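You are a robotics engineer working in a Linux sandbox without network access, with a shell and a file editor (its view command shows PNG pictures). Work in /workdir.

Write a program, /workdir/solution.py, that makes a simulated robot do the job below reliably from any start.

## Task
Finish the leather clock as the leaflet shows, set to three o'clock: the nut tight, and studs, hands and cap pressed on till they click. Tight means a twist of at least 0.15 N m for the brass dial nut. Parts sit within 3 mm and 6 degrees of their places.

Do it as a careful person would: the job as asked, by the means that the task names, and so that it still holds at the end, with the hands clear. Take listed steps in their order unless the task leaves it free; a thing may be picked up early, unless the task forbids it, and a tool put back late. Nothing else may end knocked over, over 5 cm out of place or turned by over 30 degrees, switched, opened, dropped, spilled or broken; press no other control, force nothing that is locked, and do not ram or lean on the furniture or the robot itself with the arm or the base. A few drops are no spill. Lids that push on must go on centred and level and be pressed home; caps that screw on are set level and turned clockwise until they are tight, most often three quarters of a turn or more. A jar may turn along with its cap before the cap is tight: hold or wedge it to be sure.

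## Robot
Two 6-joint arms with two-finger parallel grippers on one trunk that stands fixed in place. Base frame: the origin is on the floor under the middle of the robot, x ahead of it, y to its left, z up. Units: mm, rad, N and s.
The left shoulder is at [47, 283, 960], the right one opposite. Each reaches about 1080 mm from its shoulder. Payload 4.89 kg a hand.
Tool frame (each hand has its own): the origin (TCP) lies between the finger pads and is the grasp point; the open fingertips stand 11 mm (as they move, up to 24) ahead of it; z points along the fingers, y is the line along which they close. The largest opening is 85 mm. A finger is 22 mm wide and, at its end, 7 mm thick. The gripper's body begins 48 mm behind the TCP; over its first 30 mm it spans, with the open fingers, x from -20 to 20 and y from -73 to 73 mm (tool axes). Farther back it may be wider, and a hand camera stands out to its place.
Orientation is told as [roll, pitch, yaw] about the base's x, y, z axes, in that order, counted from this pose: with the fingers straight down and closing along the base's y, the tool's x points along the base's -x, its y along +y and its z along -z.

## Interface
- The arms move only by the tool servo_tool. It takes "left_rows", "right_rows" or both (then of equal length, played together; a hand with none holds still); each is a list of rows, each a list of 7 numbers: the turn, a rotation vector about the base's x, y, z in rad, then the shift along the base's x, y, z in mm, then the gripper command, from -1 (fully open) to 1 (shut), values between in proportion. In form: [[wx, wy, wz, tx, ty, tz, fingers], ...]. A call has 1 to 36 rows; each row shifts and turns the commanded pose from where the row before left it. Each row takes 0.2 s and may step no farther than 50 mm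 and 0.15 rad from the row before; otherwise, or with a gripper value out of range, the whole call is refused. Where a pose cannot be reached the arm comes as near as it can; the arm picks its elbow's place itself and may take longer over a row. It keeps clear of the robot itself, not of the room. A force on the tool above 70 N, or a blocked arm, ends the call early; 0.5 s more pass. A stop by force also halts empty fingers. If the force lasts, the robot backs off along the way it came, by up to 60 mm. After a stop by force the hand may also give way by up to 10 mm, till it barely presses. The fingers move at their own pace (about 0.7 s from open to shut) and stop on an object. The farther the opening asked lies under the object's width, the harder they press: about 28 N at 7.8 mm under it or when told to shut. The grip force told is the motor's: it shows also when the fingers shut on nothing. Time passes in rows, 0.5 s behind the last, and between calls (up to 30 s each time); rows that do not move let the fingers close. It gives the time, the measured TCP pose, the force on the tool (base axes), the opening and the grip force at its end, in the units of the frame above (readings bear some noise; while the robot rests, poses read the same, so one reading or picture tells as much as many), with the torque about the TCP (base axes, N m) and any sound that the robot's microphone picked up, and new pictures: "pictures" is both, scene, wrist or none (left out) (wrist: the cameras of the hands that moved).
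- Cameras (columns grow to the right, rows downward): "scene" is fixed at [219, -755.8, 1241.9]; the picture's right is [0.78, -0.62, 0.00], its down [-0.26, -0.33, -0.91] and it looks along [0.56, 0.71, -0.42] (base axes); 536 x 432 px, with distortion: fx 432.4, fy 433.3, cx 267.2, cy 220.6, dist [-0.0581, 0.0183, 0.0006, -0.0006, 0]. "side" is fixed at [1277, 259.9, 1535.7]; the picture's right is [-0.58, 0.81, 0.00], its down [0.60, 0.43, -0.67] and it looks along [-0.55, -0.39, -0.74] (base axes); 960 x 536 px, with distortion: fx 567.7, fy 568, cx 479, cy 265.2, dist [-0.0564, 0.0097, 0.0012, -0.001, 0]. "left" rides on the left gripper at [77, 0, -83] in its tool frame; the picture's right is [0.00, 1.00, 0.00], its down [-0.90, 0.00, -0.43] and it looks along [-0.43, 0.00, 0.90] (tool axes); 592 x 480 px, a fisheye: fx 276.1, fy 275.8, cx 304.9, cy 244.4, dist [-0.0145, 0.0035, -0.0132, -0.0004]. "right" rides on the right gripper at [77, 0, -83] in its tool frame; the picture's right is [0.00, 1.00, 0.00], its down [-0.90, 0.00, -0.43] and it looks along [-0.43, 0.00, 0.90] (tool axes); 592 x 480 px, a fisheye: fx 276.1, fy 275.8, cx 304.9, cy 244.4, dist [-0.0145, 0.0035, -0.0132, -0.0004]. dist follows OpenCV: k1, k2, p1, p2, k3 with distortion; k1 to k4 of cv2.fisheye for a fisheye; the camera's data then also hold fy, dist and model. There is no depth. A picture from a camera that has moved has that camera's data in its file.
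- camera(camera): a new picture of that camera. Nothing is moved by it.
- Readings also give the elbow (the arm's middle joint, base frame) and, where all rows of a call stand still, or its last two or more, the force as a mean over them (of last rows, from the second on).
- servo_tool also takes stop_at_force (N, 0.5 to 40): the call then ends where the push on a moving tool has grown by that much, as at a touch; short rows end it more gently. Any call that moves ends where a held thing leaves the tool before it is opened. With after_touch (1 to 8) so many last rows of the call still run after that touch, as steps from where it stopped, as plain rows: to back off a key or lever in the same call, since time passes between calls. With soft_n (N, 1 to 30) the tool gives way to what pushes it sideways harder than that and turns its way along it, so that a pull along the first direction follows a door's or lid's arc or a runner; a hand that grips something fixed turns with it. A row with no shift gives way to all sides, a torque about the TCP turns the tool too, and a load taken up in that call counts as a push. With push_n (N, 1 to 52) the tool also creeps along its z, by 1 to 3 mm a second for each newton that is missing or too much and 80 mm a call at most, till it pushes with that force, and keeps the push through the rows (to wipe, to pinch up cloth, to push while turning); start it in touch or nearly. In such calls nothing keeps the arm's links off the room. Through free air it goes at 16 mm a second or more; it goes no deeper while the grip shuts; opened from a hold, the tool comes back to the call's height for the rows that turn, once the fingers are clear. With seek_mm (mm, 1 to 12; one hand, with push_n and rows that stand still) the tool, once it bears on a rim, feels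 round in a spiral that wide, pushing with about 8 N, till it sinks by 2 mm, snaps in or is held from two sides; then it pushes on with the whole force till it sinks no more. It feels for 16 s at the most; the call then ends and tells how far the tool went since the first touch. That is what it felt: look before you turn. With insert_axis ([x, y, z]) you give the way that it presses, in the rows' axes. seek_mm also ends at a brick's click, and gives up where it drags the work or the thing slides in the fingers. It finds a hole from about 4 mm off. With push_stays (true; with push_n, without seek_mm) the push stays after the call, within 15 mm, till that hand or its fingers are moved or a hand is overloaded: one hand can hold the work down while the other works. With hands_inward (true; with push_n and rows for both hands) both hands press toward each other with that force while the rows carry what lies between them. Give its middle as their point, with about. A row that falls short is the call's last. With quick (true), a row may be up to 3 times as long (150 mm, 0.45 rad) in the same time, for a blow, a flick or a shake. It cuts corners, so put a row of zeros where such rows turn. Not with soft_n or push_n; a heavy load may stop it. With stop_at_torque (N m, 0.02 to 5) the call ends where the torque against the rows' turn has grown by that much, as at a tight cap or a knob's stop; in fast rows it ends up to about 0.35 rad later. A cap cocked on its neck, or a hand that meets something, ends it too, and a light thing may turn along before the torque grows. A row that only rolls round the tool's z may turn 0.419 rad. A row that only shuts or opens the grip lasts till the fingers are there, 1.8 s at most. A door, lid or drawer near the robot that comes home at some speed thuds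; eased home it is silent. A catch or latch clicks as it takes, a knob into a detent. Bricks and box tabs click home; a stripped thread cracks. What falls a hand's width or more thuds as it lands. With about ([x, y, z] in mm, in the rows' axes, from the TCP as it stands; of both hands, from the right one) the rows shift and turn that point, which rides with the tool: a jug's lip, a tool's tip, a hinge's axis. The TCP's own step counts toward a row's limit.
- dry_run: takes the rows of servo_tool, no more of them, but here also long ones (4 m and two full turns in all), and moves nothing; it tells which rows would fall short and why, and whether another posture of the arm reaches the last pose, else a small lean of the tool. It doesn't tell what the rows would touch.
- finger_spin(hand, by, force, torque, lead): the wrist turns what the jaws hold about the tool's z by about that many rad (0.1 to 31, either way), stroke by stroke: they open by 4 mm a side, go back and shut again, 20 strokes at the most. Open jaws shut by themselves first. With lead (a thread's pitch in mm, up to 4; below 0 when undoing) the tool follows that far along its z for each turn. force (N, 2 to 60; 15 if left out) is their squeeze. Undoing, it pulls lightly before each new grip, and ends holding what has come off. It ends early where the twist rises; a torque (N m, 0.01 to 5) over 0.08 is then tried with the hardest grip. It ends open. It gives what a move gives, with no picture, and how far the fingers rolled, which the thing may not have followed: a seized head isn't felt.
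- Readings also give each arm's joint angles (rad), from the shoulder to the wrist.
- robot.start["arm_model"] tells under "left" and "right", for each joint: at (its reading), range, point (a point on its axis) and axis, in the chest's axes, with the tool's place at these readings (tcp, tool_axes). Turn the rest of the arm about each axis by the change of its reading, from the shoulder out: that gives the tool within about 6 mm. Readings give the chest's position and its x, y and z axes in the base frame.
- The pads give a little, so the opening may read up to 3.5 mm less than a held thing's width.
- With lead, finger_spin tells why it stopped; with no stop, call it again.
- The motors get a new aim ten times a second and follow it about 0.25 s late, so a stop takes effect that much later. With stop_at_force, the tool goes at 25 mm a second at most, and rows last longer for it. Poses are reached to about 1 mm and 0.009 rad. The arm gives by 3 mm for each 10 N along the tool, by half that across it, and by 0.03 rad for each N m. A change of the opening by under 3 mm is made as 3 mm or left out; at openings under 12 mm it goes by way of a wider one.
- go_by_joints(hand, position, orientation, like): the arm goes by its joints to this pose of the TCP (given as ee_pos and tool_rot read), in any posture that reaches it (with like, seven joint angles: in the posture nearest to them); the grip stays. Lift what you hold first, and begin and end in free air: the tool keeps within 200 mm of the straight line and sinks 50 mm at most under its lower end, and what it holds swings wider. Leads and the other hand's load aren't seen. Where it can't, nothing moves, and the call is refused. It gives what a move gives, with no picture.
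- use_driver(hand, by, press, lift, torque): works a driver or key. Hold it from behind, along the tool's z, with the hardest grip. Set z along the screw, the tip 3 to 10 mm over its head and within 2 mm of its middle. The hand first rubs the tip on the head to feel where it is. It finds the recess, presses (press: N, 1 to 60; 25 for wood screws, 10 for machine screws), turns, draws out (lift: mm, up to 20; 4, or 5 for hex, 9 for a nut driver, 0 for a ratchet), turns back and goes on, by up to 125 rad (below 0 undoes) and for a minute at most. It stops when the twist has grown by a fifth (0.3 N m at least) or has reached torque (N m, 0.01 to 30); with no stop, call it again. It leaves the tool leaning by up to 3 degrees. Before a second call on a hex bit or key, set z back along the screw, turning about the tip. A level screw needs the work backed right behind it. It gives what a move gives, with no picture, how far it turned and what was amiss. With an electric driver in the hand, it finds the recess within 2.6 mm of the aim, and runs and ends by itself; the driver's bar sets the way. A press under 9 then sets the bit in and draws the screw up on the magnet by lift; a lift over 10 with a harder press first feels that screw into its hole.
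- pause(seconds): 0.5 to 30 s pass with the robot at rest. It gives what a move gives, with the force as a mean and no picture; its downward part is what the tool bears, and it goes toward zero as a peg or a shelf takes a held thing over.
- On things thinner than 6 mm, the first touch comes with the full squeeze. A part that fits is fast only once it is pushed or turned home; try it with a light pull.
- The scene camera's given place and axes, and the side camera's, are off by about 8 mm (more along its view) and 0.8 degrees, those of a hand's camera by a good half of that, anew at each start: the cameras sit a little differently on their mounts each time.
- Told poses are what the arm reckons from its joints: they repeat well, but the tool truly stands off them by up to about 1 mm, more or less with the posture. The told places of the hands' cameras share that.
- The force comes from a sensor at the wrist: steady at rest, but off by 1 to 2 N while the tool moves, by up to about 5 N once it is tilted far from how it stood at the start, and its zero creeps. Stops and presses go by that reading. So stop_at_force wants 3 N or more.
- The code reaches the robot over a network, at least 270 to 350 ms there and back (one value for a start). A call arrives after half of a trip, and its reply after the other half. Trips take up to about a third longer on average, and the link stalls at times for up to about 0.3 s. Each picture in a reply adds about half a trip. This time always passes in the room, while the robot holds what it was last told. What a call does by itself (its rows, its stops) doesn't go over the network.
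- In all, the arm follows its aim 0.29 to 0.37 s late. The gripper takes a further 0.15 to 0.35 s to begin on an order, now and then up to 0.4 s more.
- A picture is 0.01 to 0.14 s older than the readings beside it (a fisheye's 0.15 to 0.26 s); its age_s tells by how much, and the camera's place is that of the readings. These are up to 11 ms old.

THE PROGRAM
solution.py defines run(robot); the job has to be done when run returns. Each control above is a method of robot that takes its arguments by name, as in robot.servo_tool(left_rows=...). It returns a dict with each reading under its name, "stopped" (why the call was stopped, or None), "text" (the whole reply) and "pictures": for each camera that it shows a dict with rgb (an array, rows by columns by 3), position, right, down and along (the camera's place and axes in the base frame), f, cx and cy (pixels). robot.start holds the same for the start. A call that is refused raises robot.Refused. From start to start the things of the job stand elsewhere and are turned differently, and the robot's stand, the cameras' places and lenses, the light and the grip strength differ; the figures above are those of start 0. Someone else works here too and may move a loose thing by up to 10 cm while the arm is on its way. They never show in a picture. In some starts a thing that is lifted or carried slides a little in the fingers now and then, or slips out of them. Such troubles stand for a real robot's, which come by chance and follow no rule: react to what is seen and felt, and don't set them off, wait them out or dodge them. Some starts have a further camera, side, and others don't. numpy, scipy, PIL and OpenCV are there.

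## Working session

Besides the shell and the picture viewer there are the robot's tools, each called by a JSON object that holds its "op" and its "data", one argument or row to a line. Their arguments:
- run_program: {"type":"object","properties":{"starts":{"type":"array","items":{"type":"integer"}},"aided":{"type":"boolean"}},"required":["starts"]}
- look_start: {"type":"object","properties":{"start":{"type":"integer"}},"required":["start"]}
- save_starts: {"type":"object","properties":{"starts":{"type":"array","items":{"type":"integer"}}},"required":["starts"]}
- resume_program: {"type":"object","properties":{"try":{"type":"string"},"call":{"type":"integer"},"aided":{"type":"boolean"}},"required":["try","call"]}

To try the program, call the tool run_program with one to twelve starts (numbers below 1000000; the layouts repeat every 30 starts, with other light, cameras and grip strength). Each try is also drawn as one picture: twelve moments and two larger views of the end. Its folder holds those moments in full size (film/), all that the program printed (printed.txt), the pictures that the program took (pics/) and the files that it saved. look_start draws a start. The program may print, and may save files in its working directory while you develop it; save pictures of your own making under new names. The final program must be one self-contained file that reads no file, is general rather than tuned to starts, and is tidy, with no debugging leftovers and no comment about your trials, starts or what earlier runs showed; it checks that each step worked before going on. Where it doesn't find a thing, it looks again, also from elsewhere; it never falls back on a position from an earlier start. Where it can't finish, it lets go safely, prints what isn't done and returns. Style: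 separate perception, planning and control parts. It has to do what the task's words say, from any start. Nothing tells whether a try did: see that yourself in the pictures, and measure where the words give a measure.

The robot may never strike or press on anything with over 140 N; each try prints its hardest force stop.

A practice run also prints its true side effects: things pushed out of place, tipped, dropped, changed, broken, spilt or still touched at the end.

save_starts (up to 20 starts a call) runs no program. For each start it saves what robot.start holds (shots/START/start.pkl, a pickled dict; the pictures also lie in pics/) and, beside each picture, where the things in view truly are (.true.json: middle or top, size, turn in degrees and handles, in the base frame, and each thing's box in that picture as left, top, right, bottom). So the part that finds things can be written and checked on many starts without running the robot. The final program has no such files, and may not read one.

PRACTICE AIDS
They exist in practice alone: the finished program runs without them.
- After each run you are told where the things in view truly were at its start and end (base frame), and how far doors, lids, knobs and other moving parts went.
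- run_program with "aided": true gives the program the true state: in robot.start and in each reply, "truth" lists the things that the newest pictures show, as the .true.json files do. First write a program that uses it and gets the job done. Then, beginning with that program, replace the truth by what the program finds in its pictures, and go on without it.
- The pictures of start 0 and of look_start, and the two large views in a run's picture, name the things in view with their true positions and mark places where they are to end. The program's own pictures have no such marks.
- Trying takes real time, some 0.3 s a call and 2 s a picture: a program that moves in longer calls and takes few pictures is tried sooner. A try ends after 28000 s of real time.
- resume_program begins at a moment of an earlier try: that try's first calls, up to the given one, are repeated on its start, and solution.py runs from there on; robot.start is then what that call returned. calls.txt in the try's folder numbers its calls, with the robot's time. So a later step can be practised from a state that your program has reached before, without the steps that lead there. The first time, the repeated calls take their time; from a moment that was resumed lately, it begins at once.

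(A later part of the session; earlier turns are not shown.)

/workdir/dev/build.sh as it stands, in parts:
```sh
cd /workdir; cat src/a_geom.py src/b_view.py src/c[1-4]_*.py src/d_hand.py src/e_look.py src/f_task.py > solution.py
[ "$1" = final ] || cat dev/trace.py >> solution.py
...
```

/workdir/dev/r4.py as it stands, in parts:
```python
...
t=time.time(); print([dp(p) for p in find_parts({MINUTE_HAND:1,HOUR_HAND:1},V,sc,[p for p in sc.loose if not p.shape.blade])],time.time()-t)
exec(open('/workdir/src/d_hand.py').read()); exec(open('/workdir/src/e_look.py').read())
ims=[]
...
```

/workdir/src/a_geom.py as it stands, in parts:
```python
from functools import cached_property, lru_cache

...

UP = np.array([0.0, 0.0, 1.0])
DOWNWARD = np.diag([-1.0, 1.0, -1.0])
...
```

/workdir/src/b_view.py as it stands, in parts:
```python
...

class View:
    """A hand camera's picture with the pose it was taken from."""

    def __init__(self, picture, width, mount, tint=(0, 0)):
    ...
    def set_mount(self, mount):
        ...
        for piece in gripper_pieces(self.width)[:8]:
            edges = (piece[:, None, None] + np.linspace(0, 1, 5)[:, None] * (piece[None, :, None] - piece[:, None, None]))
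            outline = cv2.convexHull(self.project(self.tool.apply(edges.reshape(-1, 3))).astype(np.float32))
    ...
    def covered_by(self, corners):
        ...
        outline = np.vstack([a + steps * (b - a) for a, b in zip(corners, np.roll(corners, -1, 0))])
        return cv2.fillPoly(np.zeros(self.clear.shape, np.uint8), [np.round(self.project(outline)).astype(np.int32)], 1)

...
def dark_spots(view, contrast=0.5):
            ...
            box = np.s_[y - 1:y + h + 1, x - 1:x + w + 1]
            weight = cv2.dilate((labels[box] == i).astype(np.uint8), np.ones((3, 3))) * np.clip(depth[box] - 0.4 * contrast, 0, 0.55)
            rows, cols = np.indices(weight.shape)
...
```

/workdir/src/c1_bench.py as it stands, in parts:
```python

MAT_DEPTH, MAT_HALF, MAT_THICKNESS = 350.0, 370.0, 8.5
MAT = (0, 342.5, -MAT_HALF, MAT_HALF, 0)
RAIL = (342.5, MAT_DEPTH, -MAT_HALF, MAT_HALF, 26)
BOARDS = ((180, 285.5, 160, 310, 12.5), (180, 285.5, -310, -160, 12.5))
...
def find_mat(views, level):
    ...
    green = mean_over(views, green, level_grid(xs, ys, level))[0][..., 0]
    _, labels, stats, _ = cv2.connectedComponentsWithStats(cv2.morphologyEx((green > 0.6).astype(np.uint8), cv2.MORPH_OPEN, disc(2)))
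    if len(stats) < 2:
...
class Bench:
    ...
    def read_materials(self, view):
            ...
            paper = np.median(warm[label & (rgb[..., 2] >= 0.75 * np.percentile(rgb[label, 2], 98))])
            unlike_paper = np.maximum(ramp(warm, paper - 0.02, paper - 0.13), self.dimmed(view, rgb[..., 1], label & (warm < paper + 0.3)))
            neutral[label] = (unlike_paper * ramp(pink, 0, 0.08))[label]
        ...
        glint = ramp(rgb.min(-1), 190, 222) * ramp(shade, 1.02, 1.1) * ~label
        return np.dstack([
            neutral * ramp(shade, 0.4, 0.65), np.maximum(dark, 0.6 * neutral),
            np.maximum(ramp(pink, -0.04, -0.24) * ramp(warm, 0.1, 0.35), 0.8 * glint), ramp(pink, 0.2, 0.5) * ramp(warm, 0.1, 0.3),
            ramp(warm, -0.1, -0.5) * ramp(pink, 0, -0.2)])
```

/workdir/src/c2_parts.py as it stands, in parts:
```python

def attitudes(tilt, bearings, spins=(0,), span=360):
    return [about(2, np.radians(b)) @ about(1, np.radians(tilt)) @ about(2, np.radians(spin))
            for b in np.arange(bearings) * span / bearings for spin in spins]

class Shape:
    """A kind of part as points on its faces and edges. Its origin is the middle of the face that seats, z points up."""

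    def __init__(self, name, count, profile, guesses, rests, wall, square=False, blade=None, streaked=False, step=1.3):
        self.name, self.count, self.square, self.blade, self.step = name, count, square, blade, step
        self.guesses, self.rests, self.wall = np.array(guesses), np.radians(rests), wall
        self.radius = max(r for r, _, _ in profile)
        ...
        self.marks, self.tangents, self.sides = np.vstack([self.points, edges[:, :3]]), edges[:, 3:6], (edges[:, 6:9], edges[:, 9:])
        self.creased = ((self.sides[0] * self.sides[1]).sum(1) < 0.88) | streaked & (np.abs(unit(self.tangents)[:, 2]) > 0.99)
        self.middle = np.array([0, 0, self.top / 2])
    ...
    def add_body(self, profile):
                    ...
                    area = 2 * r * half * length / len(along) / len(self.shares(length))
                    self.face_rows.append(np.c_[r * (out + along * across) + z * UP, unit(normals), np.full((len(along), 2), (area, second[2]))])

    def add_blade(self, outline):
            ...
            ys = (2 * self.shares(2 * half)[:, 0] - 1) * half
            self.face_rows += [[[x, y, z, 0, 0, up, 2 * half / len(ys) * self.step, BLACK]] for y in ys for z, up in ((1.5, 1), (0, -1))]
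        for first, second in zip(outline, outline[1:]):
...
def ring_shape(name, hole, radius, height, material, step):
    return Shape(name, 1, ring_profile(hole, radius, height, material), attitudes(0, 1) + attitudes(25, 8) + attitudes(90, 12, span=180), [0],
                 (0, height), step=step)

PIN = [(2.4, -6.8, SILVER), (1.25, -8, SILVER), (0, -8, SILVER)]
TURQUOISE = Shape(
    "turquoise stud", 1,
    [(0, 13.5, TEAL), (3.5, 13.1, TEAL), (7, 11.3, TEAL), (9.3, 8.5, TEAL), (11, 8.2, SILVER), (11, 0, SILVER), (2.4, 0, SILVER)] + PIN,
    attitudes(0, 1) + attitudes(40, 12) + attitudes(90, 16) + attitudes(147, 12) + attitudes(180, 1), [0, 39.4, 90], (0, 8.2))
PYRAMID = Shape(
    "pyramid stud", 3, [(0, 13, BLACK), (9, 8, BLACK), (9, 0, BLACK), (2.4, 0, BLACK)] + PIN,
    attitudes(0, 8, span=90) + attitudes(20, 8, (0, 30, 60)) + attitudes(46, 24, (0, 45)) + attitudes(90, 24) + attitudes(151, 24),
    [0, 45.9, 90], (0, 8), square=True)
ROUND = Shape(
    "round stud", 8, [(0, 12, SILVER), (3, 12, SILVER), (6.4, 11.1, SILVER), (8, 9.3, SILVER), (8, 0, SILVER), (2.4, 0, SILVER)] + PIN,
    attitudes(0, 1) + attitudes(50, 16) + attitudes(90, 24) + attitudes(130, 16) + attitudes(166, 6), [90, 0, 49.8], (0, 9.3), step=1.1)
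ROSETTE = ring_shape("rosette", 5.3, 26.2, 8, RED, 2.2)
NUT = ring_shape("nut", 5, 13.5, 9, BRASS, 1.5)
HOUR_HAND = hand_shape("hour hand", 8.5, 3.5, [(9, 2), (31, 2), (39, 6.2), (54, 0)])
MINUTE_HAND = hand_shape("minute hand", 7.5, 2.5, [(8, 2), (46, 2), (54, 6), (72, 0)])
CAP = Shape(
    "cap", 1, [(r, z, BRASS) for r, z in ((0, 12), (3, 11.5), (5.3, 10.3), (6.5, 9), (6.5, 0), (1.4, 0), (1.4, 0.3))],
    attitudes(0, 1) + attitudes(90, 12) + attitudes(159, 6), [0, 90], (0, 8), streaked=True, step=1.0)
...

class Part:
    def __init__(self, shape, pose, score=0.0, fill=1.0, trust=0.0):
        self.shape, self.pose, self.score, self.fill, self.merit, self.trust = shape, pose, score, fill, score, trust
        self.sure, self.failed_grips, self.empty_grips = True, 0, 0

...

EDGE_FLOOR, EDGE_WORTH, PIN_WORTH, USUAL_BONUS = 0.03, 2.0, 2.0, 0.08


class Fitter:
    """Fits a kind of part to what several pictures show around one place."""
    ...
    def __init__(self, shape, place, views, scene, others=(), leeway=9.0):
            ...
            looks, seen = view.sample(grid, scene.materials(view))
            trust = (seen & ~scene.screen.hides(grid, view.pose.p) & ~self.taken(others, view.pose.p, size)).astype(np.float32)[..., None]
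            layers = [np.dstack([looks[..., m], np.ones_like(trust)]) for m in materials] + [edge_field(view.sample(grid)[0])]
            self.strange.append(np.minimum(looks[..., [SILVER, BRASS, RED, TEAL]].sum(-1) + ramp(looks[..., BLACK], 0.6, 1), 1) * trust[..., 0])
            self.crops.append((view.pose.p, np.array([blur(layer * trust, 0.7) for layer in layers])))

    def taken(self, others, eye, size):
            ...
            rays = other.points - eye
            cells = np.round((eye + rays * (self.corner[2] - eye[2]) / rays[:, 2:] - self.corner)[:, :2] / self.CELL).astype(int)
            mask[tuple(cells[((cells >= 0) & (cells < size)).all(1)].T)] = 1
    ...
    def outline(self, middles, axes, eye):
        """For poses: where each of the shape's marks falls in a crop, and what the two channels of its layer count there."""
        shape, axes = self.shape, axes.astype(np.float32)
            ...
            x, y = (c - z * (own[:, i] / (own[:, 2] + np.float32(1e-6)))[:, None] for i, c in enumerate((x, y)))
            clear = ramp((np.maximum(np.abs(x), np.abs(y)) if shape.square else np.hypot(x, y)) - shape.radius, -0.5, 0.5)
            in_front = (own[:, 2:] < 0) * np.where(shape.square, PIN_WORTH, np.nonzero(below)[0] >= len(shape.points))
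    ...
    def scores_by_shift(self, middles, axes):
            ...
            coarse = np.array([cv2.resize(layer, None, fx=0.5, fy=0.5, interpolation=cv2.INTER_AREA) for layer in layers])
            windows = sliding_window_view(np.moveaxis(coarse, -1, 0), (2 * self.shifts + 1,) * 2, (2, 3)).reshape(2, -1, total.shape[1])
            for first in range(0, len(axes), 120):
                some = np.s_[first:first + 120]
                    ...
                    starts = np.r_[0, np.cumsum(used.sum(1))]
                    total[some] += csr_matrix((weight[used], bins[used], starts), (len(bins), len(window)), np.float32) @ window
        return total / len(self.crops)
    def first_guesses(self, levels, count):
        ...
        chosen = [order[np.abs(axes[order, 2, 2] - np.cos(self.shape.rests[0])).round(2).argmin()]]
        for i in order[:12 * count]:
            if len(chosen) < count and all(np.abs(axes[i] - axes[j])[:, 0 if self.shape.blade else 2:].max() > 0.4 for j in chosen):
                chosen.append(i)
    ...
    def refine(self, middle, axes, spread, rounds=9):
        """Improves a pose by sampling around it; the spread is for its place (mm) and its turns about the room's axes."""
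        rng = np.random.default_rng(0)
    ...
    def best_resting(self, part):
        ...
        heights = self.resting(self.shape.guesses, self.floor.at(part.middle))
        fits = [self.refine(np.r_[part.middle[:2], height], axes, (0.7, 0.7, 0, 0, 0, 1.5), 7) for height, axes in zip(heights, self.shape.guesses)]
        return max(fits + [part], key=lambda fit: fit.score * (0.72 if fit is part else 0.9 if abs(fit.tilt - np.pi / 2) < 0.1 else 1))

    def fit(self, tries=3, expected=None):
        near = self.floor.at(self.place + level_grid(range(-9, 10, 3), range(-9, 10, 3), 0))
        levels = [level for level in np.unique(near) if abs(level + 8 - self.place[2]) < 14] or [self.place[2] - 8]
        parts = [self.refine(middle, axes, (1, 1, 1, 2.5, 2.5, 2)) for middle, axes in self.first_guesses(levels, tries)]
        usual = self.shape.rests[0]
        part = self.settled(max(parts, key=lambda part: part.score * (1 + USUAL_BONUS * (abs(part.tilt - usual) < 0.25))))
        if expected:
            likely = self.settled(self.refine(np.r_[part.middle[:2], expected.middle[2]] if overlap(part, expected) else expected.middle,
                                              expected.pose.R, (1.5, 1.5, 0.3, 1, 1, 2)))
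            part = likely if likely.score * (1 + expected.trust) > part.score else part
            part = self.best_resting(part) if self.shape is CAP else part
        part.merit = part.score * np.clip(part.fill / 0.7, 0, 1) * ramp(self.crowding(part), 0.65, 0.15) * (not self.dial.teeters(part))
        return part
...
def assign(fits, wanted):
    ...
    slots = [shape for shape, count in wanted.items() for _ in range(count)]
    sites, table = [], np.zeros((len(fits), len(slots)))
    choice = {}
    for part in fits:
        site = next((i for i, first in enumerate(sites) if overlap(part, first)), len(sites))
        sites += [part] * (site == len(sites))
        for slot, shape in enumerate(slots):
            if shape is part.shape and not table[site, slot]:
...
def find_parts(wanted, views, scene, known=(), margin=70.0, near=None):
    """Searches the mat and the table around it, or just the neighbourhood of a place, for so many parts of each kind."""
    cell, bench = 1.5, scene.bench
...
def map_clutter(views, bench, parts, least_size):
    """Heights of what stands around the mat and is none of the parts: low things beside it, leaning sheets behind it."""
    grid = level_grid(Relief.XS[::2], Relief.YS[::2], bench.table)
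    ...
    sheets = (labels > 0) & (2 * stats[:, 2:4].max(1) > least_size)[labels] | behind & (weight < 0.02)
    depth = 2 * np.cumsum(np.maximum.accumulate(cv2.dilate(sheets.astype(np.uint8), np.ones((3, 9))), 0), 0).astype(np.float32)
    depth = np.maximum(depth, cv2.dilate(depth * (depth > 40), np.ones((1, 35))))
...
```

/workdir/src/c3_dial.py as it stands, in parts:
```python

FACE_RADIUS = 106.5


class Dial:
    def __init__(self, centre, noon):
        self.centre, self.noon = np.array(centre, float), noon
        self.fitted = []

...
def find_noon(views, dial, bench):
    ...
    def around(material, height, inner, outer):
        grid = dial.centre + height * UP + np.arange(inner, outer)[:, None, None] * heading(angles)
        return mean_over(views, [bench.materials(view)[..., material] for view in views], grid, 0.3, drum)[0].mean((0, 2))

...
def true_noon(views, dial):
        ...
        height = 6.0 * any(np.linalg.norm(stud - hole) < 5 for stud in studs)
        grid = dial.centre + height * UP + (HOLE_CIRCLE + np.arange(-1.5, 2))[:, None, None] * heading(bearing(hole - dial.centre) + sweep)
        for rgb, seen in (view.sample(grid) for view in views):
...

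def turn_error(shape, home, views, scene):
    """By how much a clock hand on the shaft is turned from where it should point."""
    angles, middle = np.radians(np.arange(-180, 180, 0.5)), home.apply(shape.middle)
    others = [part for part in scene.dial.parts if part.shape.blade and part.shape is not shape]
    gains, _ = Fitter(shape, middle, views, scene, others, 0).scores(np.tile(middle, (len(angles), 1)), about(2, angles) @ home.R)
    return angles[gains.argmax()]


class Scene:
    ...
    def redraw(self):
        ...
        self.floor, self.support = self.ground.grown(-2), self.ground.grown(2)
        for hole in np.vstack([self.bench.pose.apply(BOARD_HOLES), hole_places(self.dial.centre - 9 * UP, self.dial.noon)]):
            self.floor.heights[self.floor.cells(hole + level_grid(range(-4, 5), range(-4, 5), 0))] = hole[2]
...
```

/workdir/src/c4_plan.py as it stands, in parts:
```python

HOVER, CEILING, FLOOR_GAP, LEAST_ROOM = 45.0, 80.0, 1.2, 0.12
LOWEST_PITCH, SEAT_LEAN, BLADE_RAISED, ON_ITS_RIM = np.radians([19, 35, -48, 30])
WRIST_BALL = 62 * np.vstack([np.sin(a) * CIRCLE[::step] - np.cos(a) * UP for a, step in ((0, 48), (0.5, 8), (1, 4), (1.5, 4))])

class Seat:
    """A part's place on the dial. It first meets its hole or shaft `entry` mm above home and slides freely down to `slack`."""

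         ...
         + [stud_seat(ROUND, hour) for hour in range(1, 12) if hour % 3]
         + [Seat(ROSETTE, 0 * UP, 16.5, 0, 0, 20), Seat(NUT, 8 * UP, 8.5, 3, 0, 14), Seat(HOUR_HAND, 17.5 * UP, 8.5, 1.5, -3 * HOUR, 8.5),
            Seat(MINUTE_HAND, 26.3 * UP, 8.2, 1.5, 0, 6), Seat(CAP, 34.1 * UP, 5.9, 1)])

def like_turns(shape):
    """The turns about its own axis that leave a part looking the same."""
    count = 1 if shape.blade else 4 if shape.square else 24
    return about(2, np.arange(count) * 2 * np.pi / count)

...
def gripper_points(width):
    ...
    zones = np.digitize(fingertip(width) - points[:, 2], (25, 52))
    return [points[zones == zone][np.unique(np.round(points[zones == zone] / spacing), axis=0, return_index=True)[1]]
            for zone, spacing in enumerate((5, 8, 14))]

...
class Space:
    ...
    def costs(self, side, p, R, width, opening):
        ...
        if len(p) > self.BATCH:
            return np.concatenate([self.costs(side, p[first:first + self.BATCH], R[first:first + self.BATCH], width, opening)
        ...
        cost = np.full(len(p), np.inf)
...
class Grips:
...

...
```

```bash
cd /workdir && python - <<'EOF'
exec(open('/workdir/dev/ed.py').read())
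sub('c3_dial.py','''def turn_error(shape, home, views, scene):
    """By how much a clock hand on the shaft is turned from where it should point."""
    angles, middle = np.radians(np.arange(-180, 180, 0.5)), home.apply(shape.middle)
''','''def turn_error(shape, home, views, scene):
    """By how much a clock hand on the shaft is turned from where it should point, or the rosette's scallops from the hours."""
    angles, middle = np.radians(np.arange(-180, 180, 0.5)), home.apply(shape.middle)
    if shape is ROSETTE:
        rim = home.apply((shape.radius + np.arange(-2.5, 1.6, 0.5))[:, None, None] * heading(angles) + shape.top * UP)
        red, _ = mean_over(views, [scene.materials(view)[..., RED] for view in views], rim)
        return np.angle(red.mean((0, 2)) @ np.exp(12j * angles)) / 12
''')
EOF
python dev/ros.py; grep -h "fit rosette" -A3 runs/02[567]*/log.txt | grep held | awk '{print $NF}' | sort | uniq -c; cat dev/trace.py
```

```text
026_start63 [(-3.9, -3.0), (-3.9, -3.0)]
026_start66 [(11.5, 11.0), (11.1, 11.0)]
026_start69 [(-0.8, -1.0), (-0.8, -1.0)]
026_start70 [(1.2, 1.0), (0.8, 1.0)]
026_start73 [(-3.7, -4.0), (-3.7, -4.0)]
026_start74 [(0.3, 0.0), (0.5, 0.0)]
026_start75 [(-6.1, -6.0), (-6.9, -6.0)]
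027_start106 [(12.5, 13.0), (12.8, 13.0)]
027_start77 [(8.1, 8.0), (7.6, 8.0)]
027_start80 [(9.0, 8.0), (8.5, 8.0)]
027_start81 [(-8.5, -8.0), (-8.3, -8.0)]
027_start82 [(14.7, -15.0), (-15.0, -15.0)]
027_start93 [(-10.1, -10.0), (-10.3, -10.0)]
027_start96 [(-7.0, -6.0), (-6.7, -6.0)]
027_start99 [(-7.1, -6.0), (-6.5, -6.0)]
      1 52.10
      2 52.30
      1 52.40
      1 52.50
      1 52.80
      1 53.10
      1 53.20
      2 53.30
      1 53.50
      6 53.60
      2 53.70
      3 54.00
      1 54.10


# ---- dev trace ----
import time, pickle, traceback, builtins
np.set_printoptions(precision=1, suppress=True, linewidth=200)
_LOG = open('log.txt', 'w'); _S = {'t': 0.0, 'truth': [], 'n': 0, 'calls': 0}; _VIEWS = []; _T0 = time.time()
def log(*a):
    _LOG.write('%5.0f c%d ' % (_S['t'], _S['calls']) + ' '.join(('%.2f' % x if isinstance(x, (float, np.floating)) else str(x)) for x in a) + '\n'); _LOG.flush()
def print(*a): log('PRINT', *a); builtins.print('%d' % _S['t'], *a)
def _mem():
    except Exception: return []
def wrapm(cls, name, before=None, after=None):
    f = getattr(cls, name)
    def g(self, *a, **k):
        if before: before(self, *a, **k)
        r = f(self, *a, **k)
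        if after: after(r, self, *a, **k)
        return r
    setattr(cls, name, g)
_TN = {'round stud': 'round silver stud', 'pyramid stud': 'black pyramid stud', 'hour hand': 'short hour hand', 'rosette': 'leather rosette', 'nut': 'brass dial nut', 'turquoise stud': 'turquoise stud'}
def truth_of(part):
    s = part.shape; c = part.pose.apply((s.points.min(0) + s.points.max(0)) / 2)
    T = [t for t in _S['truth'] if t['name'] == _TN.get(s.name)]
    if not T: return ''
    t = min(T, key=lambda t: np.linalg.norm(t['centre'] - c))
    return 'truth d%s tilt %s' % (np.array(t['centre']) - c, t.get('tilt'))
def dpart(p): return '%s %s tilt %d b%d fill %.2f merit %d' % (p.shape.name, p.middle, np.degrees(p.tilt), np.degrees(bearing(p.pose.R[:, 0 if p.shape.blade or p.tilt < .05 else 2])), p.fill, p.merit)
class _Robot:
    def __init__(s, r): s.r = r; s.start = r.start; s.Refused = r.Refused
    def __getattr__(s, n):
        f = getattr(s.r, n)
        def g(**k):
            r = f(**k); _S['calls'] += 1; _S['t'] = r.get('time_s', _S['t'])
            if r.get('truth'): _S['truth'] = r['truth']
            if r.get('heard'): log('   heard', r['heard'])
            if r.get('stopped') and 'stop_at_force' not in k: log('   stopped', n, r['stopped'])
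            return r
        return g
def _look(v, h):
    v.n = len(_VIEWS)
    _VIEWS.append(dict(n=len(_VIEWS), side=h.side, jpg=cv2.imencode('.webp', v.rgb.astype(np.uint8), [cv2.IMWRITE_WEBP_QUALITY, 95])[1], f=v.focal, c=v.centre, dist=v.dist, told=(v.told.p, v.told.R), width=v.width, mount=(h.mount.p, h.mount.R), tint=h.tint, truth=_S['truth'], t=_S['t']))
wrapm(Hand, 'look', after=_look)
def _known(r, L):
    _S['maps'] = [m[::2, ::2].astype(np.float16) for m in (L.scene.bench.clutter, L.scene.bench.sheets)]
    log('KNOWN', len(L.scene.loose), 'dial', L.scene.dial.centre, np.degrees(L.scene.dial.noon), 'mat', L.scene.bench.pose.p, np.degrees(bearing(L.scene.bench.pose.R[:, 0])), 'edge', L.scene.bench.table_edge, 'real %d' % (time.time() - _T0))
wrapm(Lookout, 'get_to_know', after=_known)
_fp = find_parts
def find_parts(*a):
    r = _fp(*a); log('  found', len(r), 'v%d' % len(_VIEWS))
    for p in r:
        if len(r) < 6 or p.fill < 0.5: log('     ', dpart(p), truth_of(p))
    return r
wrapm(Lookout, 'find_dial', after=lambda r, L: log('  find_dial', L.scene.dial.centre, np.degrees(L.scene.dial.noon), 'v%d' % len(_VIEWS)))
_FITS = []
def _pp(p): return (p.shape.name, p.pose.p.copy(), p.pose.R.copy(), p.fill, p.trust)
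def _state(L): sc = L.scene; return dict(mat=(sc.bench.pose.p, sc.bench.pose.R), edge=sc.bench.table_edge, dial=(sc.dial.centre, sc.dial.noon), fitted=[(s.name, p.p, p.R) for s, p in sc.dial.fitted], loose=[_pp(p) for p in sc.loose])
def _refit(r, L, part, views, leeway=9.0):
    _FITS.append(dict(state=_state(L), part=_pp(part), fit=_pp(r), views=[v.n for v in views], leeway=leeway))
    if leeway > 5: log('  fit', dpart(r), 'moved %.1f' % np.linalg.norm(r.middle - part.middle), truth_of(r), 'v%d' % len(_VIEWS))
wrapm(Lookout, 'refit', after=_refit)
wrapm(Lookout, 'last_look', after=lambda r, L, h, p, v: log('  last look', r, 'offset', h.offset, 'v%d' % len(_VIEWS)))
wrapm(Clockmaker, 'install', before=lambda m, s: log('SEAT', s.name, 'real %d' % (time.time() - _T0), 'MB', *_mem()))
def _mv(m, h, mv):
    T = mv.taken @ mv.grip
    log('  move', mv.side, 'cost', mv.cost, 'risk', mv.risk, 'el %d' % np.degrees(np.arcsin(min(1, -T.R[2, 2]))), 'lean %d' % np.degrees(np.arccos(np.clip(-mv.grip.R[2, 2], -1, 1))), 'w', mv.width, mv.opening, 'pull' if mv.pull is not None else 'seat' if mv.rest is None else 'rest %s tilt %d' % (mv.rest.p, np.degrees(np.arccos(np.clip(mv.rest.R[2, 2], -1, 1)))), '' if mv.pull is None else mv.pull)
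wrapm(Clockmaker, 'hover', before=_mv)
wrapm(Clockmaker, 'take', after=lambda r, m, h, p, mv, v: log('  held', h.load.pose.p, 'vs plan', h.load.pose.p - mv.grip.inverse().p, 'w', h.width))
_follow = Hand.follow
def _f(self, poses, step=45.0, rest=0, **o):
    f0 = self.force; r = _follow(self, poses, step, rest, **o)
    e = self.pose.p - poses[-1].p
    if self.stopped or np.linalg.norm(e) > 1.8 or _S.get('v'): log('    follow', o.get('stop_at_force', ''), 'err', e, 'tool', e @ self.pose.R, 'dF', self.force - f0, 'STOP' if self.stopped else '')
    return r
Hand.follow = _f
def _fin(r, m, h, home, seat, start, gap):
    e = h.pose.p - home.p; log('  in at', e, 'tool', (e * [1, 1, 0]) @ home.R, 'gap', gap, 'pecks', _S['n'], 'w', h.width, 'v%d' % len(_VIEWS)); _S['n'] = 0
wrapm(Clockmaker, 'feel_in', after=_fin)
def _ro(g, place): _S['n'] += 1; log('    miss', place)
wrapm(Guess, 'rule_out', before=_ro)
_fh = find_hole
def find_hole(view, guess):
    r = _fh(view, guess); log('  hole', r - guess); return r
_te = turn_error
def turn_error(*a):
    r = _te(*a); log('  turn error', np.degrees(r), 'v%d' % len(_VIEWS)); return r
wrapm(Clockmaker, 'push_on', after=lambda r, m, s, f: log('  pushed', f, 'height', r))
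wrapm(Hand, 'spin', after=lambda r, h, **k: log('  spin', h.pose.p, h.stopped, [l for l in h.reading['text'].split('\n') if 'roll' in l or 'twist' in l][:2]))
wrapm(Clockmaker, 'sits_in', after=lambda r, m, s: log('  sits_in', r))
wrapm(Lookout, 'shows_in', after=lambda r, m, s: log('  shows_in', r))
_run = run
def run(robot):
    try: _run(_Robot(robot))
    except Exception: log(traceback.format_exc()); builtins.print(traceback.format_exc()[-700:])
    finally:
        pickle.dump(_VIEWS, open('views.pkl', 'wb')); pickle.dump((_FITS, _S.get('maps')), open('fits.pkl', 'wb')); log('END real %d' % (time.time() - _T0))
```

```bash
cd /workdir && python - <<'EOF'
exec(open('/workdir/dev/ed.py').read())
sub('f_task.py','''        if seat.shape.blade:
            self.set_time(seat)
''','''        if seat.shape.blade or seat.shape is ROSETTE:
            self.align(seat)
''')
sub('f_task.py','''    def set_time(self, seat):
        """Checks where a clock hand points while it is still loose, and turns it by its hub where it is off."""''','''    def align(self, seat):
        """Checks how a part on the shaft is turned while it is still loose, and turns it where it is off."""''')
sub('e_look.py','''"""By how much the clock hand on a seat is turned from where it should point."""''','''"""By how much a part on the shaft is turned from where it should point."""''')
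EOF
for m in black autopep8 yapf pyflakes pycodestyle flake8 ruff pylint; do python -c "import $m" 2>/dev/null && echo has $m; done
for n in 110 120 130 140; do echo $n $(cat src/*.py | awk -v n=$n 'length>n' | wc -l); done; grep -n '.\{121,\}' src/*.py | cut -d: -f1 | uniq -c
```

```text
110 215
120 118
130 47
140 10
      5 src/b_view.py
      5 src/c1_bench.py
     36 src/c2_parts.py
      7 src/c3_dial.py
     44 src/c4_plan.py
      3 src/d_hand.py
      6 src/e_look.py
     12 src/f_task.py
```

```bash
cd /workdir && cp -r src src_pre_tidy && cat > dev/wrap.py <<'EOF'
"""Wraps long lines at the outermost sensible place; the syntax tree must stay the same."""
import ast, io, tokenize, sys, glob
LIMIT=120
RANK={'for':0,',':1,'if':1.5,'else':1.5,'or':2,'and':2.2,'|':2.5,'&':2.6,'+':3,'-':3,'*':4,'/':4,'@':4.2}
def once(text,skip):
    lines=text.split('\n')
    toks=list(tokenize.generate_tokens(io.StringIO(text).readline))
    for ln,line in enumerate(lines,1):
        if len(line)<=LIMIT or line in skip: continue
        stack=[]; cands=[]; prev=None; first=None; expr=None; start=True; single=True
        for t in toks:
            if t.start[0]>ln: break
            if t.type in (tokenize.INDENT,tokenize.DEDENT,tokenize.NL): continue
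            if t.type==tokenize.NEWLINE:
                if t.start[0]==ln: break
                start=True; expr=None; prev=None; continue
            if start: first=t; start=False
            s=t.string
            if prev is not None and not stack and expr is None and (prev.string in('=','+=','*=','-=','return') or prev is first and prev.string in ('if','elif')): expr=t
            if t.start[0]==ln and prev is not None and prev.end[0]==ln:
                binary=prev.type in(tokenize.NAME,tokenize.NUMBER,tokenize.STRING) and prev.string not in('return','in','else','if','and','or','for','not') or prev.string in ')]}'
                r=None
                if prev.string==',' : r=RANK[',']
                elif s in RANK and s!=',' and binary: r=RANK[s]
                if r is not None and line[t.start[1]-1]==' ':
                    if stack: cands.append((len(stack),r,t.start[1],stack[-1]+1,None))
                    elif expr is not None and expr.start[0]==ln and first.start[0]==ln and first.string not in('if','elif'): cands.append((0.6,r,t.start[1],expr.start[1]+1,expr.start[1]))
            if t.type==tokenize.OP and s in '([{': stack.append(t.start[1])
            if t.type==tokenize.OP and s in ')]}': stack.pop()
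            prev=t
        best=None
        for depth,r,col,ind,par in cands:
            if par is not None and stack: continue
            a,b=line[:col].rstrip(),' '*ind+line[col:]
            if par is not None: a,b=a[:par]+'('+a[par:],b+')'
            if len(a)>LIMIT or len(b)>LIMIT or col<=ind+3 or stack and False: continue
            cost=depth*3+r+(len(b.strip())<14)*2+(len(a)-ind<14)*1.5+ind/45-col/300
            if best is None or cost<best[0]: best=(cost,a,b)
        if best is None: skip.add(line); continue
        lines[ln-1:ln]=best[1:]
        return '\n'.join(lines)
for f in sorted(glob.glob('/workdir/src/*.py')):
    text=old=open(f).read(); skip=set()
    while True:
        new=once(text,skip)
        if new is None: break
        text=new
    assert ast.dump(ast.parse(text))==ast.dump(ast.parse(old)),f
    open(f,'w').write(text)
    for s in skip: print(f.split('/')[-1],s)
EOF
python - <<'EOF'
exec(open('/workdir/dev/ed.py').read())
# ---- by hand: clearer forms of the denser lines (same behaviour) ----
sub('a_geom.py','from functools import','''"""Finishes the leather clock as its leaflet shows, set to three o'clock.

Perception reads the hands' cameras into a scene, planning chooses grips and routes in that scene, control moves the
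arms, and the task part strings them together and checks each step. Units: mm, rad, N; poses are in the base frame.
"""
from functools import''')
sub('a_geom.py','UP = np.array','''
# ================================================ Geometry and robot ==================================================

UP = np.array''')
sub('b_view.py','\n\nclass View:','''

# ================================================ Perception: pictures ================================================

class View:''')
sub('c1_bench.py','\n\nMAT_DEPTH,','''

# =============================================== Perception: the bench ================================================

# Blocks are (near, far, right, left, top): on the bench from the middle of the mat's front edge, the tab from the dial.
MAT_DEPTH,''')
sub('c2_parts.py','\n\ndef attitudes','''

# =============================================== Perception: the parts ================================================

EDGE_FLOOR, EDGE_WORTH, PIN_WORTH, USUAL_BONUS = 0.03, 2.0, 2.0, 0.08


def attitudes''')
sub('c2_parts.py','''EDGE_FLOOR, EDGE_WORTH, PIN_WORTH, USUAL_BONUS = 0.03, 2.0, 2.0, 0.08


class Fitter''','class Fitter')
sub('c3_dial.py','\n\nFACE_RADIUS =','''

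# ========================================= Perception: the dial and the scene =========================================

FACE_RADIUS =''')
sub('c4_plan.py','\n\nHOVER, CEILING','''

# ====================================================== Planning ======================================================

HOVER, CEILING''')
sub('d_hand.py','\n\nclass Mishap','''

# ====================================================== Control =======================================================

class Mishap''')
sub('e_look.py','\n\nCLEAR_MERIT','''

# ================================================== Task: looking =====================================================

CLEAR_MERIT''')
sub('f_task.py','\n\nclass Clockmaker','''

# ================================================= Task: assembling ===================================================

class Clockmaker''')
sub('c2_parts.py','''    """A kind of part as points on its faces and edges. Its origin is the middle of the face that seats, z points up."""
''','''    """A kind of part as points on its faces and edges. Its origin is the middle of the face that seats, z points up.

    `profile` is its outline as (radius, z, material), `guesses` the attitudes a fit starts from, `rests` the tilts at
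    which it lies still (the usual one first) and `wall` the span of heights where the pads can hold it."""
''')
sub('c2_parts.py','''        sites += [part] * (site == len(sites))
''','''        if site == len(sites):
            sites.append(part)
''')
sub('c2_parts.py','''    sites, table = [], np.zeros((len(fits), len(slots)))
    choice = {}
''','''    sites, choice, table = [], {}, np.zeros((len(fits), len(slots)))
''')
sub('c2_parts.py','''class Part:
    def __init__''','''class Part:
    """A shape at a pose, with how well pictures bear it out and how gripping it has gone."""

    def __init__''')
sub('c2_parts.py','''                    self.face_rows.append(np.c_[r * (out + along * across) + z * UP, unit(normals), np.full((len(along), 2), (area, second[2]))])''',
'''                    points = r * (out + along * across) + z * UP
                    self.face_rows.append(np.c_[points, unit(normals), np.full((len(along), 2), (area, second[2]))])''')
sub('c2_parts.py','''            self.face_rows += [[[x, y, z, 0, 0, up, 2 * half / len(ys) * self.step, BLACK]] for y in ys for z, up in ((1.5, 1), (0, -1))]''',
'''            area = 2 * half / len(ys) * self.step
            self.face_rows += [[[x, y, z, 0, 0, up, area, BLACK]] for y in ys for z, up in ((1.5, 1), (0, -1))]''')
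sub('c2_parts.py','''        self.creased = ((self.sides[0] * self.sides[1]).sum(1) < 0.88) | streaked & (np.abs(unit(self.tangents)[:, 2]) > 0.99)''',
'''        upright = np.abs(unit(self.tangents)[:, 2]) > 0.99
        self.creased = ((self.sides[0] * self.sides[1]).sum(1) < 0.88) | (streaked & upright)''')
sub('c2_parts.py','''    return Shape(name, 1, ring_profile(hole, radius, height, material), attitudes(0, 1) + attitudes(25, 8) + attitudes(90, 12, span=180), [0],
                 (0, height), step=step)''','''    guesses = attitudes(0, 1) + attitudes(25, 8) + attitudes(90, 12, span=180)
    return Shape(name, 1, ring_profile(hole, radius, height, material), guesses, [0], (0, height), step=step)''')
between('c2_parts.py','TURQUOISE = Shape(','ROSETTE = ','''TURQUOISE = Shape(
    "turquoise stud", 1,
    [(0, 13.5, TEAL), (3.5, 13.1, TEAL), (7, 11.3, TEAL), (9.3, 8.5, TEAL), (11, 8.2, SILVER), (11, 0, SILVER),
     (2.4, 0, SILVER)] + PIN,
    attitudes(0, 1) + attitudes(40, 12) + attitudes(90, 16) + attitudes(147, 12) + attitudes(180, 1),
    [0, 39.4, 90], (0, 8.2))
PYRAMID = Shape(
    "pyramid stud", 3, [(0, 13, BLACK), (9, 8, BLACK), (9, 0, BLACK), (2.4, 0, BLACK)] + PIN,
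    attitudes(0, 8, span=90) + attitudes(20, 8, (0, 30, 60)) + attitudes(46, 24, (0, 45)) + attitudes(90, 24)
    + attitudes(151, 24),
    [0, 45.9, 90], (0, 8), square=True)
ROUND = Shape(
    "round stud", 8,
    [(r, z, SILVER) for r, z in ((0, 12), (3, 12), (6.4, 11.1), (8, 9.3), (8, 0), (2.4, 0))] + PIN,
    attitudes(0, 1) + attitudes(50, 16) + attitudes(90, 24) + attitudes(130, 16) + attitudes(166, 6),
    [90, 0, 49.8], (0, 9.3), step=1.1)
''')
sub('c2_parts.py','''            trust = (seen & ~scene.screen.hides(grid, view.pose.p) & ~self.taken(others, view.pose.p, size)).astype(np.float32)[..., None]
            layers = [np.dstack([looks[..., m], np.ones_like(trust)]) for m in materials] + [edge_field(view.sample(grid)[0])]
            self.strange.append(np.minimum(looks[..., [SILVER, BRASS, RED, TEAL]].sum(-1) + ramp(looks[..., BLACK], 0.6, 1), 1) * trust[..., 0])
''','''            hidden = scene.screen.hides(grid, view.pose.p) | self.taken(others, view.pose.p, size)
            trust = (seen & ~hidden).astype(np.float32)[..., None]
            layers = [np.dstack([looks[..., material], np.ones_like(trust)]) for material in materials]
            layers.append(edge_field(view.sample(grid)[0]))
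            strange = looks[..., [SILVER, BRASS, RED, TEAL]].sum(-1) + ramp(looks[..., BLACK], 0.6, 1)
            self.strange.append(np.minimum(strange, 1) * trust[..., 0])
''')
sub('c2_parts.py','''            cells = np.round((eye + rays * (self.corner[2] - eye[2]) / rays[:, 2:] - self.corner)[:, :2] / self.CELL).astype(int)''',
'''            on_crop = eye + rays * (self.corner[2] - eye[2]) / rays[:, 2:] - self.corner
            cells = np.round(on_crop[:, :2] / self.CELL).astype(int)''')
sub('c2_parts.py','"""For poses: where each of the shape\'s marks falls in a crop, and what the two channels of its layer count there."""','"""For poses: where each of the shape\'s marks falls in a crop, and what its layer\'s two channels count there."""')
sub('c2_parts.py','''            clear = ramp((np.maximum(np.abs(x), np.abs(y)) if shape.square else np.hypot(x, y)) - shape.radius, -0.5, 0.5)''',
'''            out = np.maximum(np.abs(x), np.abs(y)) if shape.square else np.hypot(x, y)
            clear = ramp(out - shape.radius, -0.5, 0.5)''')
sub('c2_parts.py','''            windows = sliding_window_view(np.moveaxis(coarse, -1, 0), (2 * self.shifts + 1,) * 2, (2, 3)).reshape(2, -1, total.shape[1])''',
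'''            windows = sliding_window_view(np.moveaxis(coarse, -1, 0), (2 * self.shifts + 1,) * 2, (2, 3))
            windows = windows.reshape(2, -1, total.shape[1])''')
sub('c2_parts.py','''                    total[some] += csr_matrix((weight[used], bins[used], starts), (len(bins), len(window)), np.float32) @ window''',
'''                    pattern = csr_matrix((weight[used], bins[used], starts), (len(bins), len(window)), np.float32)
                    total[some] += pattern @ window''')
sub('c2_parts.py','''        for i in order[:12 * count]:
            if len(chosen) < count and all(np.abs(axes[i] - axes[j])[:, 0 if self.shape.blade else 2:].max() > 0.4 for j in chosen):''',
'''        telling = axes if self.shape.blade else axes[..., 2:]
        for i in order[:12 * count]:
            if len(chosen) < count and all(np.abs(telling[i] - telling[j]).max() > 0.4 for j in chosen):''')
sub('c2_parts.py','"""Improves a pose by sampling around it; the spread is for its place (mm) and its turns about the room\'s axes."""','"""Improves a pose by sampling around it; the spread (mm) is for its shifts, then for its turns."""')
sub('c2_parts.py','''        fits = [self.refine(np.r_[part.middle[:2], height], axes, (0.7, 0.7, 0, 0, 0, 1.5), 7) for height, axes in zip(heights, self.shape.guesses)]
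        return max(fits + [part], key=lambda fit: fit.score * (0.72 if fit is part else 0.9 if abs(fit.tilt - np.pi / 2) < 0.1 else 1))''',
'''        fits = [self.refine(np.r_[part.middle[:2], height], axes, (0.7, 0.7, 0, 0, 0, 1.5), 7)
                for height, axes in zip(heights, self.shape.guesses)]
        best = max(fits, key=lambda fit: fit.score * (0.9 if abs(fit.tilt - np.pi / 2) < 0.1 else 1))
        return best if best.score * (0.9 if abs(best.tilt - np.pi / 2) < 0.1 else 1) >= 0.72 * part.score else part''')
sub('c2_parts.py','''        best = max(fits, key=lambda fit: fit.score * (0.9 if abs(fit.tilt - np.pi / 2) < 0.1 else 1))
        return best if best.score * (0.9 if abs(best.tilt - np.pi / 2) < 0.1 else 1) >= 0.72 * part.score else part''',
'''        odds = [fit.score * (0.9 if abs(fit.tilt - np.pi / 2) < 0.1 else 1) for fit in fits]
        return fits[np.argmax(odds)] if max(odds) >= 0.72 * part.score else part''')
sub('c2_parts.py','''    def fit(self, tries=3, expected=None):
''','''    def fit(self, tries=3, expected=None):
        """The pose that explains the pictures best, with some favour for the usual attitude and an expected pose."""
''')
sub('c2_parts.py','''        part = self.settled(max(parts, key=lambda part: part.score * (1 + USUAL_BONUS * (abs(part.tilt - usual) < 0.25))))
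        if expected:
            likely = self.settled(self.refine(np.r_[part.middle[:2], expected.middle[2]] if overlap(part, expected) else expected.middle,
                                              expected.pose.R, (1.5, 1.5, 0.3, 1, 1, 2)))
''','''        part = self.settled(max(parts, key=lambda fit: fit.score * (1 + USUAL_BONUS * (abs(fit.tilt - usual) < 0.25))))
        if expected:
            middle = np.r_[part.middle[:2], expected.middle[2]] if overlap(part, expected) else expected.middle
            likely = self.settled(self.refine(middle, expected.pose.R, (1.5, 1.5, 0.3, 1, 1, 2)))
''')
sub('c2_parts.py','''        part.merit = part.score * np.clip(part.fill / 0.7, 0, 1) * ramp(self.crowding(part), 0.65, 0.15) * (not self.dial.teeters(part))''',
'''        plausible = ramp(self.crowding(part), 0.65, 0.15) * (not self.dial.teeters(part))
        part.merit = part.score * np.clip(part.fill / 0.7, 0, 1) * plausible''')
sub('c2_parts.py','"""Searches the mat and the table around it, or just the neighbourhood of a place, for so many parts of each kind."""','"""Searches the mat and the table around it, or just near one place, for so many parts of each kind."""')
sub('c2_parts.py','"""Heights of what stands around the mat and is none of the parts: low things beside it, leaning sheets behind it."""','"""Heights of what stands around the mat and is no part: low things beside it, leaning sheets behind it."""')
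sub('c2_parts.py','''    depth = 2 * np.cumsum(np.maximum.accumulate(cv2.dilate(sheets.astype(np.uint8), np.ones((3, 9))), 0), 0).astype(np.float32)''',
'''    shadow = np.maximum.accumulate(cv2.dilate(sheets.astype(np.uint8), np.ones((3, 9))), 0)
    depth = 2 * np.cumsum(shadow, 0).astype(np.float32)''')
sub('c3_dial.py','''    """By how much a clock hand on the shaft is turned from where it should point, or the rosette's scallops from the hours."""''',
'''    """By how much a clock hand is turned from where it should point, or the rosette's scallops from the hours."""''')
sub('c3_dial.py','''class Dial:
    def''','''class Dial:
    """The dial's place and turn, and the parts that are fitted to it."""

    def''')
sub('c3_dial.py','''        grid = dial.centre + height * UP + (HOLE_CIRCLE + np.arange(-1.5, 2))[:, None, None] * heading(bearing(hole - dial.centre) + sweep)''',
'''        rays = heading(bearing(hole - dial.centre) + sweep)
        grid = dial.centre + height * UP + (HOLE_CIRCLE + np.arange(-1.5, 2))[:, None, None] * rays''')
sub('c3_dial.py','''        return mean_over(views, [bench.materials(view)[..., material] for view in views], grid, 0.3, drum)[0].mean((0, 2))''',
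'''        images = [bench.materials(view)[..., material] for view in views]
        return mean_over(views, images, grid, 0.3, drum)[0].mean((0, 2))''')
sub('c3_dial.py','''    gains, _ = Fitter(shape, middle, views, scene, others, 0).scores(np.tile(middle, (len(angles), 1)), about(2, angles) @ home.R)''',
'''    fitter = Fitter(shape, middle, views, scene, others, 0)
    gains, _ = fitter.scores(np.tile(middle, (len(angles), 1)), about(2, angles) @ home.R)''')
sub('c3_dial.py','''        for hole in np.vstack([self.bench.pose.apply(BOARD_HOLES), hole_places(self.dial.centre - 9 * UP, self.dial.noon)]):''',
'''        in_dial = hole_places(self.dial.centre - 9 * UP, self.dial.noon)
        for hole in np.vstack([self.bench.pose.apply(BOARD_HOLES), in_dial]):''')
sub('c1_bench.py','''    _, labels, stats, _ = cv2.connectedComponentsWithStats(cv2.morphologyEx((green > 0.6).astype(np.uint8), cv2.MORPH_OPEN, disc(2)))''',
'''    solid = cv2.morphologyEx((green > 0.6).astype(np.uint8), cv2.MORPH_OPEN, disc(2))
    _, labels, stats, _ = cv2.connectedComponentsWithStats(solid)''')
sub('c1_bench.py','''            unlike_paper = np.maximum(ramp(warm, paper - 0.02, paper - 0.13), self.dimmed(view, rgb[..., 1], label & (warm < paper + 0.3)))''',
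'''            dimmed = self.dimmed(view, rgb[..., 1], label & (warm < paper + 0.3))
            unlike_paper = np.maximum(ramp(warm, paper - 0.02, paper - 0.13), dimmed)''')
between('c1_bench.py','        return np.dstack([\n            neutral',None,'''        return np.dstack([
            neutral * ramp(shade, 0.4, 0.65),
            np.maximum(dark, 0.6 * neutral),
            np.maximum(ramp(pink, -0.04, -0.24) * ramp(warm, 0.1, 0.35), 0.8 * glint),
            ramp(pink, 0.2, 0.5) * ramp(warm, 0.1, 0.3),
            ramp(warm, -0.1, -0.5) * ramp(pink, 0, -0.2)])
''')
sub('b_view.py','''            weight = cv2.dilate((labels[box] == i).astype(np.uint8), np.ones((3, 3))) * np.clip(depth[box] - 0.4 * contrast, 0, 0.55)''',
'''            spot = cv2.dilate((labels[box] == i).astype(np.uint8), np.ones((3, 3)))
            weight = spot * np.clip(depth[box] - 0.4 * contrast, 0, 0.55)''')
sub('b_view.py','''            edges = (piece[:, None, None] + np.linspace(0, 1, 5)[:, None] * (piece[None, :, None] - piece[:, None, None]))''',
'''            edges = piece[:, None, None] + np.linspace(0, 1, 5)[:, None] * (piece[None, :, None] - piece[:, None, None])''')
sub('b_view.py','''        return cv2.fillPoly(np.zeros(self.clear.shape, np.uint8), [np.round(self.project(outline)).astype(np.int32)], 1)''',
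'''        outline = np.round(self.project(outline)).astype(np.int32)
        return cv2.fillPoly(np.zeros(self.clear.shape, np.uint8), [outline], 1)''')

sub('c4_plan.py','''    """A part's place on the dial. It first meets its hole or shaft `entry` mm above home and slides freely down to `slack`."""''',
'''    """A part's place on the dial. It meets its hole or shaft `entry` mm above home and slides freely to `slack`."""''')
between('c4_plan.py','         + [Seat(ROSETTE','\n\n\ndef like_turns','''         + [Seat(ROSETTE, 0 * UP, 16.5, 0, press_opening=20),
            Seat(NUT, 8 * UP, 8.5, 3, press_opening=14),
            Seat(HOUR_HAND, 17.5 * UP, 8.5, 1.5, turn_from_noon=-3 * HOUR, press_opening=8.5),
            Seat(MINUTE_HAND, 26.3 * UP, 8.2, 1.5, press_opening=6),
            Seat(CAP, 34.1 * UP, 5.9, 1)])''')
sub('c4_plan.py','''    return [points[zones == zone][np.unique(np.round(points[zones == zone] / spacing), axis=0, return_index=True)[1]]
            for zone, spacing in enumerate((5, 8, 14))]''','''    return [points[zones == zone][np.unique(np.round(points[zones == zone] / spacing), axis=0, return_index=True)[1]]
            for zone, spacing in enumerate((5, 8, 14))]''')
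sub('c4_plan.py','''            return np.concatenate([self.costs(side, p[first:first + self.BATCH], R[first:first + self.BATCH], width, opening)
                                   for first in range(0, len(p), self.BATCH)])''','''            batches = [np.s_[first:first + self.BATCH] for first in range(0, len(p), self.BATCH)]
            return np.concatenate([self.costs(side, p[some], R[some], width, opening) for some in batches])''')
sub('c4_plan.py','''        cost[at] = (ramp(room, 0.6, LEAST_ROOM) + 0.5 * (np.arccos(np.minimum(-R[at, 2, 2], 1)) ** 2 + (R[at, 2, 1] / 0.25) ** 2)
                    + 0.4 * (gaps[5] < FLOOR_GAP) + 1.6 * (gaps[3] < FLOOR_GAP) + 0.5 * ramp(gaps[1], 2.5, FLOOR_GAP))''',
'''        slant = np.arccos(np.minimum(-R[at, 2, 2], 1)) ** 2 + (R[at, 2, 1] / 0.25) ** 2
        tight = 0.4 * (gaps[5] < FLOOR_GAP) + 1.6 * (gaps[3] < FLOOR_GAP) + 0.5 * ramp(gaps[1], 2.5, FLOOR_GAP)
        cost[at] = ramp(room, 0.6, LEAST_ROOM) + 0.5 * slant + tight''')
sub('c4_plan.py','"""A table of costs, with a row for each pose of the part and a column for each grip. Unless blind, the camera must look down."""',
'"""Costs with a row for each pose of the part and a column for each grip; unless blind, the camera must see."""')
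sub('c4_plan.py','''    lean, spin, depth, shift = (a.ravel() for a in np.meshgrid(leans, spins, (-0.5, 1, 2, 3.2, 4.5, 6.5), (-8.5, -6, -3, 0, 3, 6, 8.5)))''',
'''    depths, shifts = (-0.5, 1, 2, 3.2, 4.5, 6.5), (-8.5, -6, -3, 0, 3, 6, 8.5)
    lean, spin, depth, shift = (a.ravel() for a in np.meshgrid(leans, spins, depths, shifts))''')
sub('c4_plan.py','"""Grips across any two sides of a part as it lies, also by the pads\' edges: good enough to carry it to a better place."""',
'"""Grips across any two sides of a part as it lies, also by the pads\' edges: good enough to carry it aside."""')
sub('c4_plan.py','''    edges = np.array([(x, y, fingertip(0) - back) for x in (-11, 11) for y in (-1, 1) for back in range(0, 36, 4)]) * [1, shape.radius + 5, 1]''',
'''    edges = np.array([(x, y * (shape.radius + 5), fingertip(0) - back)
                      for x in (-11, 11) for y in (-1, 1) for back in range(0, 36, 4)])''')
sub('c4_plan.py','''    `cost` counts the whole way to the seat, `risk` the taking alone. With `pull`, the part is only dragged that far."""''',
'''    `cost` counts the whole way to the seat, `risk` the taking alone. With `pull`, it is only dragged that far."""''')
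sub('c4_plan.py','"""For each way round that a part may be seated and each grip: the cost, and how far above home the fingers let it go."""',
'"""The ways round that a part may be seated, their costs for each grip, and how far above home each lets go."""')
sub('c4_plan.py','''        table[:, usable] = grips.only(usable).costs(space, side, home.p, axes, 3, gaps[usable] + 2 * (seat.shape is NUT))''',
'''        lifts = gaps[usable] + 2 * (seat.shape is NUT)
        table[:, usable] = grips.only(usable).costs(space, side, home.p, axes, 3, lifts)''')
sub('c4_plan.py','''        usable = bare[cells] & (room[cells] > self.shape.radius + 18) & ((local[:, 0] > LABEL[1] + 20) | (np.abs(local[:, 1]) > LABEL[3] + 20))''',
'''        off_label = (local[:, 0] > LABEL[1] + 20) | (np.abs(local[:, 1]) > LABEL[3] + 20)
        usable = bare[cells] & (room[cells] > self.shape.radius + 18) & off_label''')
sub('c4_plan.py','''            table = grips.costs(self.space, side, self.part.pose.p, axes, play) + grips.own_costs + 0.6 * (self.PLAY - play)
            table += self.bother[side] + self.chance * self.rng.random(table.shape)''','''            table = grips.costs(self.space, side, self.part.pose.p, axes, play) + grips.own_costs
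            table += 0.6 * (self.PLAY - play) + self.bother[side] + self.chance * self.rng.random(table.shape)''')
between('c4_plan.py','    def onward_costs','    def set_down','''    def seating_grips(self, side):
        """The good grips by which a hand can seat the part, with the cost of each."""
        if side not in self.seating:
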